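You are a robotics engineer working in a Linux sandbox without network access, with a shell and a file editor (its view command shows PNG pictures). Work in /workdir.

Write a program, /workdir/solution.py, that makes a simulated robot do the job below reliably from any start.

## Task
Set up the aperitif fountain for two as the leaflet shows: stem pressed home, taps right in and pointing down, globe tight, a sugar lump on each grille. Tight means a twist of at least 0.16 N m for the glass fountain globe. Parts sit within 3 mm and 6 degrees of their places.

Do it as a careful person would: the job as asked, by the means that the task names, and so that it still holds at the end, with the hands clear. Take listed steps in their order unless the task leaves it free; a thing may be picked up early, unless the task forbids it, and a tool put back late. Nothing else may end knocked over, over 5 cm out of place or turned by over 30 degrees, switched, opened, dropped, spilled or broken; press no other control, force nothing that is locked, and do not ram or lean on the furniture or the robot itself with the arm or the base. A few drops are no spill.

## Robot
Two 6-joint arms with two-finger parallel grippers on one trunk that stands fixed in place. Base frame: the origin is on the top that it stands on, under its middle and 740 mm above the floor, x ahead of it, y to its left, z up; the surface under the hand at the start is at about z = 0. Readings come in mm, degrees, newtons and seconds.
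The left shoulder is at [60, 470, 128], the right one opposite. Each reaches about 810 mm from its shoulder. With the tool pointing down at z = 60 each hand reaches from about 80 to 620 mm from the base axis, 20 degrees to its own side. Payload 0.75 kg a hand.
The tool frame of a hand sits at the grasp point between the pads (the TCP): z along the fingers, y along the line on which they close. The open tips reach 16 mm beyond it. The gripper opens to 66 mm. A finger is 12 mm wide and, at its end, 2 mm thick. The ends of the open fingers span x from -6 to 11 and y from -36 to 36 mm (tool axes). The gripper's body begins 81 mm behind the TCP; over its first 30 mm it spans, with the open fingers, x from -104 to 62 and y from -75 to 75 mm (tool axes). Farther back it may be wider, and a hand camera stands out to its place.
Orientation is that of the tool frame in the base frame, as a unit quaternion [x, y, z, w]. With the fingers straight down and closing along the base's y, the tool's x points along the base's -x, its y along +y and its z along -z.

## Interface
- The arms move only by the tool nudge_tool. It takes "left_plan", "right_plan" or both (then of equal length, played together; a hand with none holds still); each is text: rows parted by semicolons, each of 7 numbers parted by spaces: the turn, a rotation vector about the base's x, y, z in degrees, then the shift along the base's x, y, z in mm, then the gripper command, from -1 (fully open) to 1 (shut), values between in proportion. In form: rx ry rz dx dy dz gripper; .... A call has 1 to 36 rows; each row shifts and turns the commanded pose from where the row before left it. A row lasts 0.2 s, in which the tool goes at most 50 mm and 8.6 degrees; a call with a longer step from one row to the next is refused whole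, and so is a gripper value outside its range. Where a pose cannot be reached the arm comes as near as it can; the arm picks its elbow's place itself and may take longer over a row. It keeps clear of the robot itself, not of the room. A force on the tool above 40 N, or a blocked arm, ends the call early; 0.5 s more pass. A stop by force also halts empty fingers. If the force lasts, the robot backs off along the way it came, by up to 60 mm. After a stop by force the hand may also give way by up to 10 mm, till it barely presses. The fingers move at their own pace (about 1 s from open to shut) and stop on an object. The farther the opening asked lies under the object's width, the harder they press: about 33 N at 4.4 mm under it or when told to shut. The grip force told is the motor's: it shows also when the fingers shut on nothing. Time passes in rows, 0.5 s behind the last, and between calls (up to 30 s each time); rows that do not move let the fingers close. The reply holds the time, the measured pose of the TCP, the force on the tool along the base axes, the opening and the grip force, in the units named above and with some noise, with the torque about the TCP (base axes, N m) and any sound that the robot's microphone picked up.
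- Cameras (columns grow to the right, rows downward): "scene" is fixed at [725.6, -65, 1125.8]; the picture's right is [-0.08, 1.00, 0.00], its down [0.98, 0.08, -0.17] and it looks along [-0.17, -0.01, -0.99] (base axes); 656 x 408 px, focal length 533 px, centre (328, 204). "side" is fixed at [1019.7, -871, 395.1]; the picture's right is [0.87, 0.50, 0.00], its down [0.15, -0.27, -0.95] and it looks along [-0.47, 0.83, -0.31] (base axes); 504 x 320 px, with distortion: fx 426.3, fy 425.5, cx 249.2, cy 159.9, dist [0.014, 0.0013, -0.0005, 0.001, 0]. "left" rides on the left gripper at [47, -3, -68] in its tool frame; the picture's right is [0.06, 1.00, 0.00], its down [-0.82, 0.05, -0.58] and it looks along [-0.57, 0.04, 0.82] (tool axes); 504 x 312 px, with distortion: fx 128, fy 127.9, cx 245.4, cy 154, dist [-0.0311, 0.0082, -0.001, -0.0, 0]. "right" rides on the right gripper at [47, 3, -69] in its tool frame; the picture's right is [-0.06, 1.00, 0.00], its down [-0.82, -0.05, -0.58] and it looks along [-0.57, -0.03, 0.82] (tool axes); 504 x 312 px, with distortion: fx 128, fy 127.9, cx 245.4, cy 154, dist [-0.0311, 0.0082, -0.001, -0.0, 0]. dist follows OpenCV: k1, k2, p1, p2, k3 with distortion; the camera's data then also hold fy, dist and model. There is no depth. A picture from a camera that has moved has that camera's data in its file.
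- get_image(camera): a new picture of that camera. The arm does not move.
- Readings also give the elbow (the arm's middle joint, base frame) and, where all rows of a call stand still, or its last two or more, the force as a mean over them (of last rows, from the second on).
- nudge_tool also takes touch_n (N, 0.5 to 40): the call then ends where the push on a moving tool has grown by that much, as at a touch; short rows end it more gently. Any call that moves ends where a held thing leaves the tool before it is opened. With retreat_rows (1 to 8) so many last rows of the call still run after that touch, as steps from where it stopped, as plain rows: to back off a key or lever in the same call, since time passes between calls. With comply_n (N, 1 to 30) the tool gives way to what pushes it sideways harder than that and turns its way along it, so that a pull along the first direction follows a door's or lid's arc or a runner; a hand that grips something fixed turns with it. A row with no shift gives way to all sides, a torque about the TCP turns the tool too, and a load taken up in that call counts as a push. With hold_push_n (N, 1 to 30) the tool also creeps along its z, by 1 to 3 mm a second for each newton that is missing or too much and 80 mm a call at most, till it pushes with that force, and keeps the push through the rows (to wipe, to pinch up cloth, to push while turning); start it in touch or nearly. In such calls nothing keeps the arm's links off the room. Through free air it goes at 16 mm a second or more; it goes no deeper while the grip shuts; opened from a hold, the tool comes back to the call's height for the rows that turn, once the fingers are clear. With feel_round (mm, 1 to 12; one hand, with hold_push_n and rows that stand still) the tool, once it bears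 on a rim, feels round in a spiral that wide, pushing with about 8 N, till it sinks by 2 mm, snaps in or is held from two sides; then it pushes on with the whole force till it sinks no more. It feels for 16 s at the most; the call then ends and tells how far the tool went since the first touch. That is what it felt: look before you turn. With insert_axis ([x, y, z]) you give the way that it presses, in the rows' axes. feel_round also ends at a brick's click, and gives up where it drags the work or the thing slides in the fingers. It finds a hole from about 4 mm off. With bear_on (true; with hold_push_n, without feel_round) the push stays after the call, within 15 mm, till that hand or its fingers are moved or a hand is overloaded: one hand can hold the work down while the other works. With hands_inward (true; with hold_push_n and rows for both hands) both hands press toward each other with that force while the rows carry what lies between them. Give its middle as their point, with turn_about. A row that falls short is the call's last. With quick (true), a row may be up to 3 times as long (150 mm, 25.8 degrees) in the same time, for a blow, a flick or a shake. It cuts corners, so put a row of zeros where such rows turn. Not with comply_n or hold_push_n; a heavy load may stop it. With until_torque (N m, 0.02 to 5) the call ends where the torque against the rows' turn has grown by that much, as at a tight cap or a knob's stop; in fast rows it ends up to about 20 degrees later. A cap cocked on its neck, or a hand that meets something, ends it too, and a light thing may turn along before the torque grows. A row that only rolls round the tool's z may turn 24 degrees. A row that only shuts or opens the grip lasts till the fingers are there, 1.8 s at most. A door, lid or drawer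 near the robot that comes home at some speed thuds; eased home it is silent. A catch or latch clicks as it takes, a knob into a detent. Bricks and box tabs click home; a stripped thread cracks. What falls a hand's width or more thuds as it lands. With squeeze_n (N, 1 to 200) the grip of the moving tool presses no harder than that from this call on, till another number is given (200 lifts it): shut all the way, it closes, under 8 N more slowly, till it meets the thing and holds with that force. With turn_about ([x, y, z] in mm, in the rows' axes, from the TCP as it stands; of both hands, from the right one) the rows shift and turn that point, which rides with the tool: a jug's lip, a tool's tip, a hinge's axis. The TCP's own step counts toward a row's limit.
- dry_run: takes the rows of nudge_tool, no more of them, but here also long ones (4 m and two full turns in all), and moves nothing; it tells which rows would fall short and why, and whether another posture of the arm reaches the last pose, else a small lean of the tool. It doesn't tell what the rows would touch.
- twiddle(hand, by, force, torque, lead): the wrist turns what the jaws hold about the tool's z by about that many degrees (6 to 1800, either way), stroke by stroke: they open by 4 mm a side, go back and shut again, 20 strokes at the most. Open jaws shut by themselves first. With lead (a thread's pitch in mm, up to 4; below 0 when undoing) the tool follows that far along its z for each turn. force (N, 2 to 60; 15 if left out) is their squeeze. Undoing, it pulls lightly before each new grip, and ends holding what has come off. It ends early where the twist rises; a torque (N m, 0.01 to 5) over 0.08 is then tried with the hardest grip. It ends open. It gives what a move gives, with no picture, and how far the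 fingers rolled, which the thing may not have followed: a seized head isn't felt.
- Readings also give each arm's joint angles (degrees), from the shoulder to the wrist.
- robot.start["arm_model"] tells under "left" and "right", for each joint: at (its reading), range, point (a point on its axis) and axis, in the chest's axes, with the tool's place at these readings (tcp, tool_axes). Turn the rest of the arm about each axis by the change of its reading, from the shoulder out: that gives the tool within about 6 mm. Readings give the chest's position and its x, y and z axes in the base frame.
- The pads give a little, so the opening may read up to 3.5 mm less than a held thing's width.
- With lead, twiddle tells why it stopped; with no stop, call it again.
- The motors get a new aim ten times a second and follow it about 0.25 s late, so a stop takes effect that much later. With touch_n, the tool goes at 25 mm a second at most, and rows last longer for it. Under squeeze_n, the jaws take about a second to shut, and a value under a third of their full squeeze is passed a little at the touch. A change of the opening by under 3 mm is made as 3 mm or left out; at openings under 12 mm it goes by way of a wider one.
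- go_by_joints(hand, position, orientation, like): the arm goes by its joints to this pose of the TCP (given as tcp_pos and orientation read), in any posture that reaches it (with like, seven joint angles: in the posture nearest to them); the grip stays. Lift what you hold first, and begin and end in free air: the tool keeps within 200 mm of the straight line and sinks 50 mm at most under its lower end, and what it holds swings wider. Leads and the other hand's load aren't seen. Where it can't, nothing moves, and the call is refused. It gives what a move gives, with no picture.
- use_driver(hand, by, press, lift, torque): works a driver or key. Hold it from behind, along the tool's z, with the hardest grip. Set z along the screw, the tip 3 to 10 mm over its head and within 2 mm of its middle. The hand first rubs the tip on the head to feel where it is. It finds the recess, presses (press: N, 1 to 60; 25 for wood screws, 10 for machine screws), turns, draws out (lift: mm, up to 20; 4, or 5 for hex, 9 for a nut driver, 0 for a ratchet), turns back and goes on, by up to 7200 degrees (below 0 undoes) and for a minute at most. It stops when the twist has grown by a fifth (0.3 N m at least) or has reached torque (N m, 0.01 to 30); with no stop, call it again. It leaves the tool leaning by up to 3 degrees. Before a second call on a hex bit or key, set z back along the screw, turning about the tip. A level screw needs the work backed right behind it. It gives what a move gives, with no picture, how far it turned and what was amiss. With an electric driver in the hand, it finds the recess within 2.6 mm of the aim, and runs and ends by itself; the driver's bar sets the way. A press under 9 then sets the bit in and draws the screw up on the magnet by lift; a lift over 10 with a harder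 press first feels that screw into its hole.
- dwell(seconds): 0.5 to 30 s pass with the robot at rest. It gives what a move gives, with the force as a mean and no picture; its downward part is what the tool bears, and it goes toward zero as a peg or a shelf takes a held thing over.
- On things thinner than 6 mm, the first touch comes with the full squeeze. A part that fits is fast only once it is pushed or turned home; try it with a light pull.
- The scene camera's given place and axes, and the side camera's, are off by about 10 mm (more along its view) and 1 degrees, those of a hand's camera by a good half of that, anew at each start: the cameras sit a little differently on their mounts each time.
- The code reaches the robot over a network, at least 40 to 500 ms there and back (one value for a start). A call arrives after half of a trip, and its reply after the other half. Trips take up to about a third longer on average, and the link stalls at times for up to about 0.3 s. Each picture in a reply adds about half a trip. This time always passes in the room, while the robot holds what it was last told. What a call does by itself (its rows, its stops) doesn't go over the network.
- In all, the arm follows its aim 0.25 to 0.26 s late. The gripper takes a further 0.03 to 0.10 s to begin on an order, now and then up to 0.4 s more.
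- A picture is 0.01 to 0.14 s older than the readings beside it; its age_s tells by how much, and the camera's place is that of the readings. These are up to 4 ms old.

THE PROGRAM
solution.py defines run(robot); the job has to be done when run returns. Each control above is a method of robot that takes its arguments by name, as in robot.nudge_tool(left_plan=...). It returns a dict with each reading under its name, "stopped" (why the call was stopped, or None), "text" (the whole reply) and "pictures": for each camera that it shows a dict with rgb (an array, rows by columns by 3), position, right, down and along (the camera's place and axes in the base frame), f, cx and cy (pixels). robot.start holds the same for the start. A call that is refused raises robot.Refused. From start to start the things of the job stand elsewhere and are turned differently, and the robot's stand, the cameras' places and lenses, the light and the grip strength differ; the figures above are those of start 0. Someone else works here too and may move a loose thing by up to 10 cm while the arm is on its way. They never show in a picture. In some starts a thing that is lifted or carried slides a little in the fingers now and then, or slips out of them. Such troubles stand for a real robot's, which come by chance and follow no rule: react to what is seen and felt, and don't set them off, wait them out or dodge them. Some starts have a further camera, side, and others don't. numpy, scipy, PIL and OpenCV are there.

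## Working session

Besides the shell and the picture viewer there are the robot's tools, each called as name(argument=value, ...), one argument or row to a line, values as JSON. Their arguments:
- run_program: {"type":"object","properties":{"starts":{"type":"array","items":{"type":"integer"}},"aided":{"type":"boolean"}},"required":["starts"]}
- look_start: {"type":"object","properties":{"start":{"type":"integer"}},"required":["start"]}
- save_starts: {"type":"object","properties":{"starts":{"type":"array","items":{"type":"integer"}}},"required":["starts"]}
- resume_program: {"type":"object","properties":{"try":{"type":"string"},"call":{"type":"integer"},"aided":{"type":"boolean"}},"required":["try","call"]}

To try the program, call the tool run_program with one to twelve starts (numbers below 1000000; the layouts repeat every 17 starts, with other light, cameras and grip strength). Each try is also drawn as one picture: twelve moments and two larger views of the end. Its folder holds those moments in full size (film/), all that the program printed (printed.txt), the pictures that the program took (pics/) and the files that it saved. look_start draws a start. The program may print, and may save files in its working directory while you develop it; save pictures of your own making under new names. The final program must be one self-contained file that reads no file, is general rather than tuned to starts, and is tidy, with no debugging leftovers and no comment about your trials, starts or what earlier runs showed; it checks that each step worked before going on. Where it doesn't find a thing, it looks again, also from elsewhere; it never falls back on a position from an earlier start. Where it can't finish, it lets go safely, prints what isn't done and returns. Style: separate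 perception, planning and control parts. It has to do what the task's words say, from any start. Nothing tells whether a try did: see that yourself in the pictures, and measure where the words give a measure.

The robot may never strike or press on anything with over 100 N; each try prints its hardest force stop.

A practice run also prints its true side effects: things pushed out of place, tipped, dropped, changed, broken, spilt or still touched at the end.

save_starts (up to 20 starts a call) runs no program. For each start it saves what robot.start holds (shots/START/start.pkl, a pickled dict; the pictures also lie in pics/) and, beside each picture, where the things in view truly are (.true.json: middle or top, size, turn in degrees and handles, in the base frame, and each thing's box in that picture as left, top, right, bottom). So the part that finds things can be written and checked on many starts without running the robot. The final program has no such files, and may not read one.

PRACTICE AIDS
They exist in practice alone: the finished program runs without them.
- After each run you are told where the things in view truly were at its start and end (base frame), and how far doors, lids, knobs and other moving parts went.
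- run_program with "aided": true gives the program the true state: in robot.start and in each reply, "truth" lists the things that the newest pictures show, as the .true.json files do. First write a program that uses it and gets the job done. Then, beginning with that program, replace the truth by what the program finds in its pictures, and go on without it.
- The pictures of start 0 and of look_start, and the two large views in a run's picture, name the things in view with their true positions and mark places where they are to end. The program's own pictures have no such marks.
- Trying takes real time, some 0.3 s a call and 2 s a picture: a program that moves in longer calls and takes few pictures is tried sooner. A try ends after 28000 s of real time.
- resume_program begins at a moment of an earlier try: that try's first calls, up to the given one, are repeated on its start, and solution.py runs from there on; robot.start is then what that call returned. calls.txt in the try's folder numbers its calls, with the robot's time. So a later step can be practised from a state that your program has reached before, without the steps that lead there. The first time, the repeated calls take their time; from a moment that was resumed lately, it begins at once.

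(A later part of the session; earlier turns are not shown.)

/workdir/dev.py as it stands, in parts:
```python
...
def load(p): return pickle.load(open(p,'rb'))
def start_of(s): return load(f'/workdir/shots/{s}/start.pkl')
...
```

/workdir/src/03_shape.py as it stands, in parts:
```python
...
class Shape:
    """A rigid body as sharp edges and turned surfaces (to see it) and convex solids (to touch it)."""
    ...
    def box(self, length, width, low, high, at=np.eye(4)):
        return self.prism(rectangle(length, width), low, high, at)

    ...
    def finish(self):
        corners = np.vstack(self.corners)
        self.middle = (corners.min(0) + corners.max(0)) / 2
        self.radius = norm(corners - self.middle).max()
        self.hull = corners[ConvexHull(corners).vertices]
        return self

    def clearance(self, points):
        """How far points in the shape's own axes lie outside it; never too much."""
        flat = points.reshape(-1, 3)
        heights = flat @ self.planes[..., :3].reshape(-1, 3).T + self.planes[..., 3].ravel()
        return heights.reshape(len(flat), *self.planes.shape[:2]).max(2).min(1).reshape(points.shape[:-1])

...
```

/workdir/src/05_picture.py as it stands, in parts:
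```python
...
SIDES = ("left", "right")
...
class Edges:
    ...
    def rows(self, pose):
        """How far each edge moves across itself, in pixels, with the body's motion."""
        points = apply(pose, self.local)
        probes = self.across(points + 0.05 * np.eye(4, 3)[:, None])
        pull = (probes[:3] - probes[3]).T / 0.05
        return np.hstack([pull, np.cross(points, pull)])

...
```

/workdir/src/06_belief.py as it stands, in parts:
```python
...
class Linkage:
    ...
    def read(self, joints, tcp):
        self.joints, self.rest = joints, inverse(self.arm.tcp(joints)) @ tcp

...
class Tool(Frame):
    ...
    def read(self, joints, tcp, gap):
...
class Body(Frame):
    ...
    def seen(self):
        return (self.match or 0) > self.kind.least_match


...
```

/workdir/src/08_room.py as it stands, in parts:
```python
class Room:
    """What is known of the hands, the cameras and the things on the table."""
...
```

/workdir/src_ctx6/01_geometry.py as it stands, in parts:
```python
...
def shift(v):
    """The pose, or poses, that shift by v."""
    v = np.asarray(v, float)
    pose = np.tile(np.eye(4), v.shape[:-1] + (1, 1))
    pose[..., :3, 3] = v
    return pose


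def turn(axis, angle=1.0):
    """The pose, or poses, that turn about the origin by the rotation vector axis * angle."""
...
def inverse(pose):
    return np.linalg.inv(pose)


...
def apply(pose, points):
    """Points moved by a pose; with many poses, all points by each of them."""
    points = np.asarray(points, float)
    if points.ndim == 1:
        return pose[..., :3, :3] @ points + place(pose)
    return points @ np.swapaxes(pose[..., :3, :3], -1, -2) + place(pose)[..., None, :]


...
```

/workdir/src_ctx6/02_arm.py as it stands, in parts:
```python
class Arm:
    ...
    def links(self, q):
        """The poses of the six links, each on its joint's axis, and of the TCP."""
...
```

View /workdir/v/a.jpg

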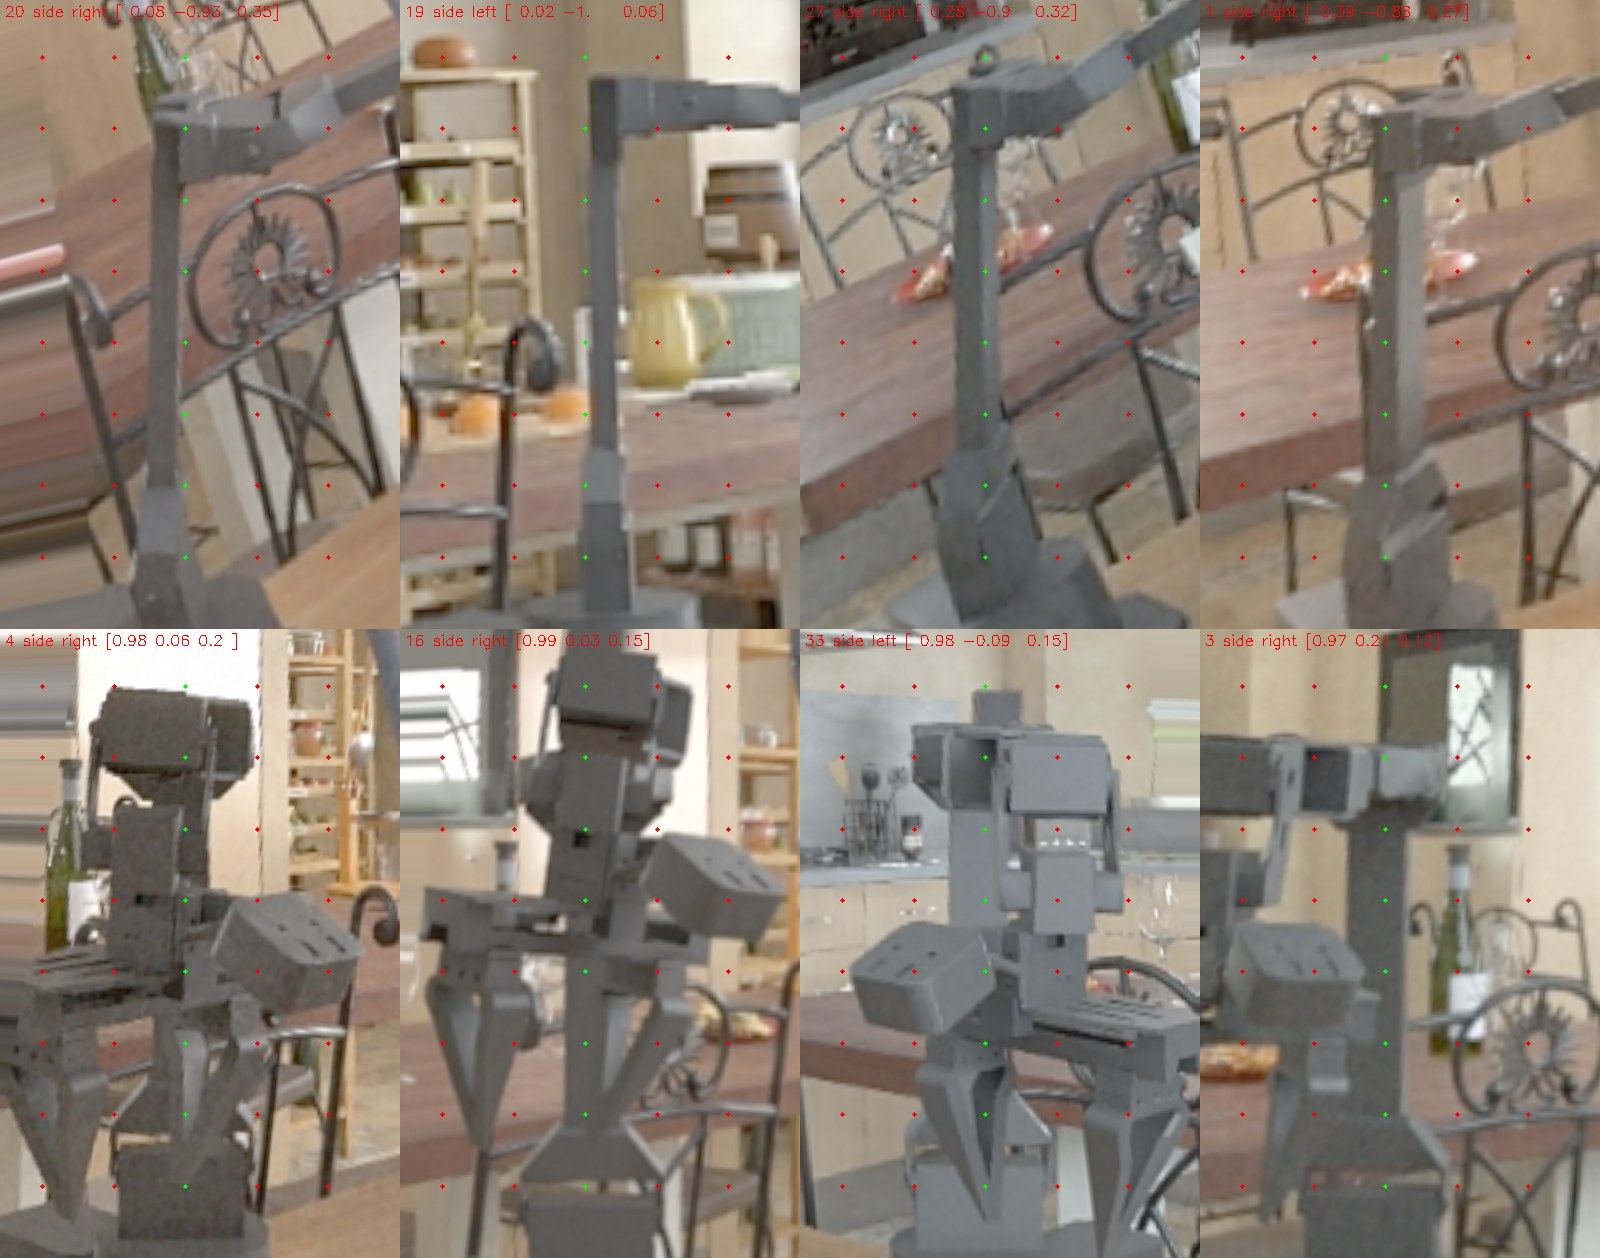

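```bash
cd /workdir; cat > a2.py <<'E'
exec(open('/workdir/dev.py').read())
g=np.mgrid
def boxpts(x,y,z): return np.array(list(itertools.product(x,y,z)),float)
bar=boxpts((-10,10),(-20,20),np.arange(60,285,5)); el=boxpts(np.arange(-10,81,10),np.arange(-52,53,13),(283,317)); sh=boxpts((-15,15),np.arange(-52,53,13),(-15,30))
hull=np.array([(15+65*t,y,-15+298*t) for t in np.linspace(0,1,60) for y in np.arange(-52,53,13)]+[(-12+k*(27+65*t)/4,y,-15+298*t) for t in np.linspace(0,1,60) for y in (-52,52) for k in range(4)])
card=Shape(8.).box(4,420,0,297,turn(Y,-27)@shift(-2*X)).finish()
for fn in sorted(glob.glob('runs/0*/log.pkl')):
    L=load(fn)
    if not isinstance(L[0],tuple) or len(L[0])!=4: continue
    s=int(fn.split('start')[1].split('/')[0]); room=Room(start_of(s%17)); pose=None; seen=[]; rows=[]
    for n,name,k,r in L:
        if 'truth' in r:
            T=r['truth'] if isinstance(r['truth'],list) else r['truth']['things']
            for t in T:
                if 'leaflet' in t['name']:
                    pose=shift(np.array(t['centre'])*[1,1,0])@turn(Z,t['yaw']-90)@shift(96*X)
                    if not seen or seen[-1][1:]!=(t['centre'],t['yaw']): seen.append((n,t['centre'],t['yaw']))
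        if pose is not None and 'left_joint angles' in r:
            for kk in SIDES:
                arm=room.tools[kk].parent.arm; U=arm.links(np.delete(r[kk+'_joint angles'],2))[1]@turn(Y,-arm.bend)
                c=[card.clearance(apply(inverse(pose)@U,p)).min() for p in (np.vstack([bar,el,sh]),hull)]
                rows.append((c[1],c[0],n,kk,[x for x in r if 'leant' in x]))
    print(fn,seen[:6],'min',[(round(a),round(b),n,kk,l) for a,b,n,kk,l in sorted(rows)[:2]],[(round(a),round(b),n,kk,l) for a,b,n,kk,l in rows if l and a<40][:3])
E
python3 a2.py; grep -l "leaflet" runs/*/printed.txt | head; ls runs/012_start3
```

```text
runs/012_start3/log.pkl [(8, [193.0, -32.0, 133.0], 91.0), (23, [133.0, -24.0, 139.0], 89.0), (30, [132.0, -24.0, 139.0], 89.0), (43, [133.0, -24.0, 139.0], 89.0), (51, [134.0, -24.0, 139.0], 89.0), (54, [134.0, -24.0, 138.0], 89.0)] min [(8, 17, 42, 'right', ['the right forearm leant on something, up to 23 N']), (8, 17, 37, 'right', ['the right forearm leant on something, up to 21 N'])] [(9, 18, 23, 'right', ['the right forearm leant on something, up to 22 N']), (9, 18, 25, 'right', ['the right forearm leant on something, up to 20 N']), (9, 18, 28, 'right', ['the right forearm leant on something, up to 21 N'])]
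runs/013_start3/log.pkl [(19, [193.0, -32.0, 133.0], 91.0)] min [(45, 66, 231, 'right', []), (45, 66, 234, 'right', [])] []
runs/016_start3/log.pkl [(8, [193.0, -32.0, 133.0], 91.0)] min [(49, 51, 76, 'right', []), (49, 51, 77, 'right', [])] []
runs/016_start4/log.pkl [(8, [165.0, 37.0, 133.0], 90.0)] min [(50, 62, 52, 'left', []), (64, 77, 35, 'left', [])] []
runs/016_start9/log.pkl [(1, [175.0, 90.0, 133.0], 88.0)] min [(14, 56, 194, 'left', []), (14, 56, 193, 'left', [])] []
runs/018_start9/log.pkl [(271, [175.0, 90.0, 133.0], 88.0)] min [(53, 76, 283, 'left', []), (53, 76, 284, 'left', [])] []
runs/019_start9/log.pkl [(459, [175.0, 90.0, 133.0], 88.0)] min [(53, 76, 459, 'left', []), (53, 76, 462, 'left', [])] []
runs/020_start9/log.pkl [(459, [175.0, 90.0, 133.0], 88.0)] min [(53, 76, 459, 'left', []), (53, 76, 462, 'left', [])] []
runs/002_start0/printed.txt
runs/011_start5/printed.txt
calls.txt
ck
film
film.png
log.pkl
ov
pics
printed.txt
solution.py
trace.txt
```

```bash
cd /workdir && ls && wc -l src/*.py && cat build.sh && cat src/00*.py src/01*.py src/02*.py src/03*.py
```

```text
__pycache__
a1.py
a2.py
ba.py
build.sh
crop.py
d1.py
d2.py
d3.py
dev.py
exp
fit1.py
fit2.py
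fit3.py
fit4.py
fit5.py
fit6.py
fit_finger.py
g1.py
g2.py
g3.py
ov.py
parts_dev.py
pics
rect.py
runs
shapes_dev.py
shots
solution.py
src
src_ctx4
src_ctx6
start0
t1.py
t10.py
t2.py
t3.py
t4.py
t5.py
t6.py
t7.py
t8.py
t9.py
tools_show.py
v
   131 src/01_geometry.py
    69 src/02_arm.py
   152 src/03_shape.py
   100 src/04_parts.py
   161 src/04_parts2.py
   240 src/05_picture.py
   232 src/06_belief.py
    74 src/07_search.py
    42 src/07_search2.py
   169 src/08_room.py
   123 src/09_space.py
   185 src/10_grasp.py
   179 src/11_hand.py
   212 src/12_job.py
   129 src/kin0.py
  2198 total
#!/bin/bash
# ./build.sh [dev files...] -> solution.py
cd /workdir; cat $(ls src/[0-9][0-9]_*.py | LC_ALL=C sort) "$@" > solution.py; python3 -m py_compile solution.py && wc -l solution.py
"""Sets up the aperitif fountain in the order of its leaflet.

Stem, glasses, grilles, sugar lumps, taps, keys and globe are put on the plinth one after the
other. The file has four parts:

  models      the arms, the grippers and the parts, as geometry
  perception  finds the parts and keeps track of them and of the hands' true places
  planning    chooses grips, postures and paths that reach and that touch nothing
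  control     moves the soft arms exactly, and does and checks the steps of the job

Lengths are in mm, angles in degrees unless a name says otherwise, poses are 4 x 4 matrices.
"""
import copy
import dataclasses
import functools
import itertools

import cv2
import numpy as np
from scipy.spatial import ConvexHull
from scipy.spatial.distance import cdist
from scipy.spatial.transform import Rotation

# ======================================================================================
# Models
# ======================================================================================

X, Y, Z = np.eye(3)
RAD = np.pi / 180


def unit(v):
    v = np.asarray(v, float)
    return v / np.maximum(np.linalg.norm(v, axis=-1, keepdims=True), 1e-12)


def norm(v):
    return np.linalg.norm(v, axis=-1)


def shift(v):
    """The pose, or poses, that shift by v."""
    v = np.asarray(v, float)
    pose = np.tile(np.eye(4), v.shape[:-1] + (1, 1))
    pose[..., :3, 3] = v
    return pose


def turn(axis, angle=1.0):
    """The pose, or poses, that turn about the origin by the rotation vector axis * angle."""
    vector = np.asarray(axis, float) * np.asarray(angle, float)[..., None]
    pose = shift(np.zeros_like(vector))
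    matrices = Rotation.from_rotvec(vector.reshape(-1, 3), degrees=True).as_matrix()
    pose[..., :3, :3] = matrices.reshape(vector.shape + (3,))
    return pose


def turn_about(point, axis, angle=1.0):
    return shift(point) @ turn(axis, angle) @ shift(-np.asarray(point))


def frame(origin, z, x):
    """The pose at origin with that z axis, and its x axis as near to x as can be."""
    z = unit(z)
    y = unit(np.cross(z, x))
    pose = shift(np.broadcast_to(origin, y.shape))
    pose[..., :3, 0], pose[..., :3, 1], pose[..., :3, 2] = np.cross(y, z), y, z
    return pose


def inverse(pose):
    return np.linalg.inv(pose)


def place(pose):
    return pose[..., :3, 3]


def apply(pose, points):
    """Points moved by a pose; with many poses, all points by each of them."""
    points = np.asarray(points, float)
    if points.ndim == 1:
        return pose[..., :3, :3] @ points + place(pose)
    return points @ np.swapaxes(pose[..., :3, :3], -1, -2) + place(pose)[..., None, :]


def rotation_vector(pose):
    matrices = pose[..., :3, :3]
    vectors = Rotation.from_matrix(matrices.reshape(-1, 3, 3)).as_rotvec(degrees=True)
    return vectors.reshape(matrices.shape[:-1])


def difference(a, b):
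    """The shift and the turn, in outer axes, that lead from pose b to pose a."""
    return np.concatenate([place(a) - place(b), rotation_vector(a @ inverse(b))], -1)


def nudged(pose, step):
    """The pose shifted by step[:3] and turned about its own origin by step[3:], in outer axes."""
    step = np.asarray(step, float)
    moved = turn(step[..., 3:]) @ pose
    moved[..., :3, 3] = place(pose) + step[..., :3]
    return moved


def distance(a, b):
    """How far two poses are apart, in mm and in degrees."""
    d = difference(a, b)
    return norm(d[..., :3]), norm(d[..., 3:])


def angle_between(a, b):
    return np.arccos(np.clip((unit(a) * unit(b)).sum(-1), -1, 1)) / RAD


def heading(v):
    return np.arctan2(v[..., 1], v[..., 0]) / RAD


def twists(pose):
    """The motions of space (as speed at the origin and spin) of the six steps of nudged."""
    return np.block([[np.eye(3), np.cross(place(pose), np.eye(3)).T * RAD],
                     [np.zeros((3, 3)), np.eye(3) * RAD]])


def carried(pose):
    """The matrix that takes motions of space from the axes of a pose to the outer axes."""
    r = pose[:3, :3]
    return np.block([[r, np.cross(place(pose), r.T).T], [np.zeros((3, 3)), r]])


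class Arm:
    """The six joints of one arm: waist, shoulder, elbow, forearm roll, wrist pitch, wrist roll."""

    def __init__(self, start, hand):
        model = start["arm_model"][hand]
        used = [i for i, axis in enumerate(model["axis"]) if norm(axis) > 0]
        points = np.array(model["point"])[used] + start["chest position"]
        tcp = np.add(model["tcp"], start["chest position"])
        self.hand = hand
        self.sense = np.sign(model["axis"][0][2])
        self.limits = np.array(model["range"])[used]
        self.shoulder = points[1]
        self.upper, self.fore = norm(points[2] - points[1]), norm(points[4] - points[2])
        self.tool = norm(tcp - points[4])
        self.bend = angle_between(points[2] - points[1], Z) - model["at"][used[1]]

    def links(self, q):
        """The poses of the six links, each on its joint's axis, and of the TCP."""
        q = np.moveaxis(np.asarray(q, float), -1, 0)
        waist = shift(self.shoulder) @ turn(Z, self.sense * q[0])
        upper = waist @ turn(Y, q[1] + self.bend)
        elbow = upper @ shift(Z * self.upper) @ turn(Y, q[2] - self.bend)
        fore = elbow @ shift(Z * self.fore) @ turn(Z, self.sense * q[3])
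        wrist = fore @ turn(Y, q[4])
        hand = wrist @ turn(Z, self.sense * q[5])
        return waist, upper, elbow, fore, wrist, hand, hand @ shift(Z * self.tool)

    def tcp(self, q):
        return self.links(q)[-1]

    def joint_twists(self, q):
        """The motion of space for one degree of each joint, as columns."""
        axes = (self.sense * Z, Y, Y, self.sense * Z, Y, self.sense * Z)
        spins = np.array([link[:3, :3] @ axis for link, axis in zip(self.links(q), axes)])
        origins = np.array([place(link) for link in self.links(q)[:6]])
        return np.hstack([np.cross(origins, spins), spins]).T * RAD

    def solve(self, poses):
        """Both postures (wrist bent down, wrist bent up) for each pose; NaN where there is none."""
        wrist = place(poses) - poses[..., :3, 2] * self.tool - self.shoulder
        span = norm(wrist)
        reached = span < self.upper + self.fore
        slope = angle_between(wrist, Z)

        def corner(near, far):
            return np.arccos(np.clip((near ** 2 + span ** 2 - far ** 2) / (2 * near * span), -1, 1)) / RAD

        waist = heading(wrist)
        shoulder = slope - corner(self.upper, self.fore) - self.bend
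        forearm = slope + corner(self.fore, self.upper)
        m = np.swapaxes(turn(Z, waist) @ turn(Y, forearm), -1, -2) @ poses
        postures = []
        for side in (1, -1):
            pitch = side * np.arccos(np.clip(m[..., 2, 2], -1, 1)) / RAD
            roll = np.arctan2(side * m[..., 1, 2], side * m[..., 0, 2]) / RAD
            spin = np.arctan2(side * m[..., 2, 1], -side * m[..., 2, 0]) / RAD
            q = np.stack([self.sense * waist, shoulder, forearm - shoulder,
                          self.sense * roll, pitch, self.sense * spin], -1)
            inside = reached & np.all((q > self.limits[:, 0]) & (q < self.limits[:, 1]), -1)
            postures.append(np.where(inside[..., None], q, np.nan))
        return np.stack(postures)

    def nearest(self, poses, like):
        """For each pose the posture that is nearest to like."""
        both = self.solve(poses)
        apart = np.nan_to_num(np.abs(both - like).sum(-1), nan=np.inf)
        return np.where((apart[0] <= apart[1])[..., None], both[0], both[1])


def along(a, b, step):
    """Points spread evenly between a and b, without the ends."""
    count = sample_count(norm(np.subtract(b, a)), step)
    return np.add(a, np.outer((np.arange(count) + 0.5) / count, np.subtract(b, a)))


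def sample_count(length, step):
    return max(1, int(round(length / step)))


def rectangle(length, width):
    return np.array([[1, 1], [-1, 1], [-1, -1], [1, -1]]) * [length / 2, width / 2]


def circle(radius, count):
    angles = (np.arange(count) + 0.5) * 2 * np.pi / count
    return radius * np.stack([np.cos(angles), np.sin(angles), np.zeros(count)], 1)


class Shape:
    """A rigid body as sharp edges and turned surfaces (to see it) and convex solids (to touch it)."""

    FACETS = 12

    def __init__(self, step, shade=0, glassy=False):
        self.step = step
        self.shade = shade                  # -1: darker than what lies behind it, 1: brighter
        self.glassy = glassy                # seen by its green tint alone
        self.rims = np.zeros((0, 4, 3))     # point, tangent and the normals of both faces
        self.limbs = np.zeros((0, 3, 3))    # centre, axis and (radius, normal outward, normal along)
        self.planes = np.zeros((0, self.FACETS + 2, 4))
        self.opaque = np.zeros(0, bool)
        self.corners = []

    def edge(self, a, b, normal_a, normal_b, at=np.eye(4)):
        rows = [[p, unit(np.subtract(b, a)), unit(normal_a), unit(normal_b)] for p in along(a, b, self.step)]
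        return self._add_rims(np.array(rows), at)

    def solid(self, corners, at=np.eye(4), opaque=True):
        """Adds the convex hull of some corners."""
        corners = apply(at, corners)
        planes = ConvexHull(corners).equations
        planes = planes[np.unique(planes.round(3), axis=0, return_index=True)[1]]
        width = max(len(planes), self.planes.shape[1])
        self.planes = np.concatenate([self.planes[:, np.arange(width) % self.planes.shape[1]],
                                      planes[None, np.arange(width) % len(planes)]])
        self.opaque = np.append(self.opaque, opaque)
        self.corners.append(corners)
        return self

    def prism(self, outline, low, high, at=np.eye(4)):
        """Adds an upright prism over a convex outline that runs anticlockwise."""
        ring = np.column_stack([outline, np.zeros(len(outline))])
        following = np.roll(ring, -1, 0)
        walls = unit(np.cross(following - ring, Z))
        for a, b, wall, before in zip(ring, following, walls, np.roll(walls, 1, 0)):
            self.edge(a + low * Z, b + low * Z, wall, -Z, at).edge(a + high * Z, b + high * Z, wall, Z, at)
            if angle_between(wall, before) > 40:
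                self.edge(a + low * Z, a + high * Z, wall, before, at)
        return self.solid(np.vstack([ring + low * Z, ring + high * Z]), at)

    def box(self, length, width, low, high, at=np.eye(4)):
        return self.prism(rectangle(length, width), low, high, at)

    def mouth(self, outline, at):
        """Adds the rim of a hole in a face; at is the hole's middle with z out of the face."""
        ring = np.column_stack([np.asarray(outline)[:, :2], np.zeros(len(outline))])
        for a, b in zip(ring, np.roll(ring, -1, 0)):
            self.edge(a, b, Z, Z, at)
        return self

    def turned(self, profile, at=np.eye(4), opaque=True, seen=None):
        """Adds a body of revolution about z; the profile of (radius, z) runs up its outside, and another may be seen."""
        for a, b in zip(profile, profile[1:]):
            if b[1] > a[1]:
                self.solid(np.vstack([circle(r, self.FACETS) + Z * z for r, z in (a, b)]), at, opaque)
        return self._add_surface(np.array(seen or profile, float), at)

    def tube(self, inner, outer, low, high):
        """Adds a round wall about z."""
        spokes = circle(1, self.FACETS) * 1.02
        for pair in zip(spokes, np.roll(spokes, 1, 0)):
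            self.solid([spoke * r + Z * z for spoke in pair for r in (inner, outer) for z in (low, high)], opaque=False)
        return self._add_surface(np.array([(outer, low), (outer, high), (inner, high)]), np.eye(4))

    def _add_surface(self, profile, at):
        runs = np.diff(profile, axis=0)
        normals = unit(np.stack([runs[:, 1], -runs[:, 0]], 1))
        for (radius, z), a, b in zip(profile[1:], normals, normals[1:]):
            out = circle(1, max(10, sample_count(2 * np.pi * radius, self.step)))
            faces = [out * n[0] + Z * n[1] for n in (a, b)]
            self._add_rims(np.stack([out * radius + Z * z, np.cross(Z, out), *faces], 1), at)
        for a, b, normal in zip(profile, profile[1:], normals):
            if normal[0] > 0.01:
                rows = [[apply(at, Z * z), at[:3, 2], [radius, *normal]] for radius, z in along(a, b, self.step)]
                self.limbs = np.concatenate([self.limbs, rows])
        return self

    def _add_rims(self, rows, at):
        rows = rows @ at[:3, :3].T
        rows[:, 0] += place(at)
        self.rims = np.concatenate([self.rims, rows])
        return self

    def finish(self):
        corners = np.vstack(self.corners)
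        self.middle = (corners.min(0) + corners.max(0)) / 2
        self.radius = norm(corners - self.middle).max()
        self.hull = corners[ConvexHull(corners).vertices]
        return self

    def clearance(self, points):
        """How far points in the shape's own axes lie outside it; never too much."""
        flat = points.reshape(-1, 3)
        heights = flat @ self.planes[..., :3].reshape(-1, 3).T + self.planes[..., 3].ravel()
        return heights.reshape(len(flat), *self.planes.shape[:2]).max(2).min(1).reshape(points.shape[:-1])

    def hides(self, eye, points, slack=0.35):
        """Which points, in the shape's own axes, it hides from the eye."""
        planes = self.planes[self.opaque]
        if not len(planes) or not len(points):
            return np.zeros(len(points), bool)
        start = planes[..., :3] @ eye + planes[..., 3] + slack
        rate = ((points - eye) @ planes[..., :3].reshape(-1, 3).T).reshape(-1, *start.shape)
        crossing = -start / np.where(np.abs(rate) < 1e-9, 1e-9, rate)
        enter = np.where(rate <= -1e-9, crossing, 0).max(2)
        leave = np.where(rate > -1e-9, crossing, 1).min(2)
        return (enter < leave).any(1)

    def outline(self, eye):
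        """The edges seen from an eye in the shape's own axes: points, tangents, outward directions.

        The outward direction is zero for an edge that is not on the contour; a blunt edge shows only there.
        """
        point, tangent, face_a, face_b = np.moveaxis(self.rims, 1, 0)
        view = unit(eye - point)
        facing = np.stack([(face_a * view).sum(1), (face_b * view).sum(1)])
        outward = np.where(facing.min(0)[:, None] < 0.05, face_a + face_b, 0)
        blunt = (1e-6 < norm(face_a - face_b)) & (norm(face_a - face_b) < 0.55)
        shown = np.where(blunt, facing[0] * facing[1] < 0, facing.max(0) > 0.05)
        rows = [np.stack([point, tangent, outward], 1)[shown]]
        centre, axis, (radius, across, lengthwise) = self.limbs[:, 0], self.limbs[:, 1], self.limbs[:, 2].T[..., None]
        height = ((eye - centre) * axis).sum(1, keepdims=True)
        radial = eye - centre - axis * height
        cosine = (radius - lengthwise * height / across) / np.maximum(norm(radial), 1e-6)[:, None]
        sine = np.sqrt(np.maximum(1 - cosine ** 2, 0))
        for side in (1, -1):
            out = unit(radial) * cosine + np.cross(axis, unit(radial)) * side * sine
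            limb = [centre + out * radius, axis * across - out * lengthwise, out * across + axis * lengthwise]
            rows.append(np.stack(limb, 1)[np.abs(cosine[:, 0]) < 0.97])
        rows = np.concatenate(rows)
        return np.moveaxis(rows[~self.hides(eye, rows[:, 0])], 1, 0)cat: 'src/00*.py': No such file or directory
```

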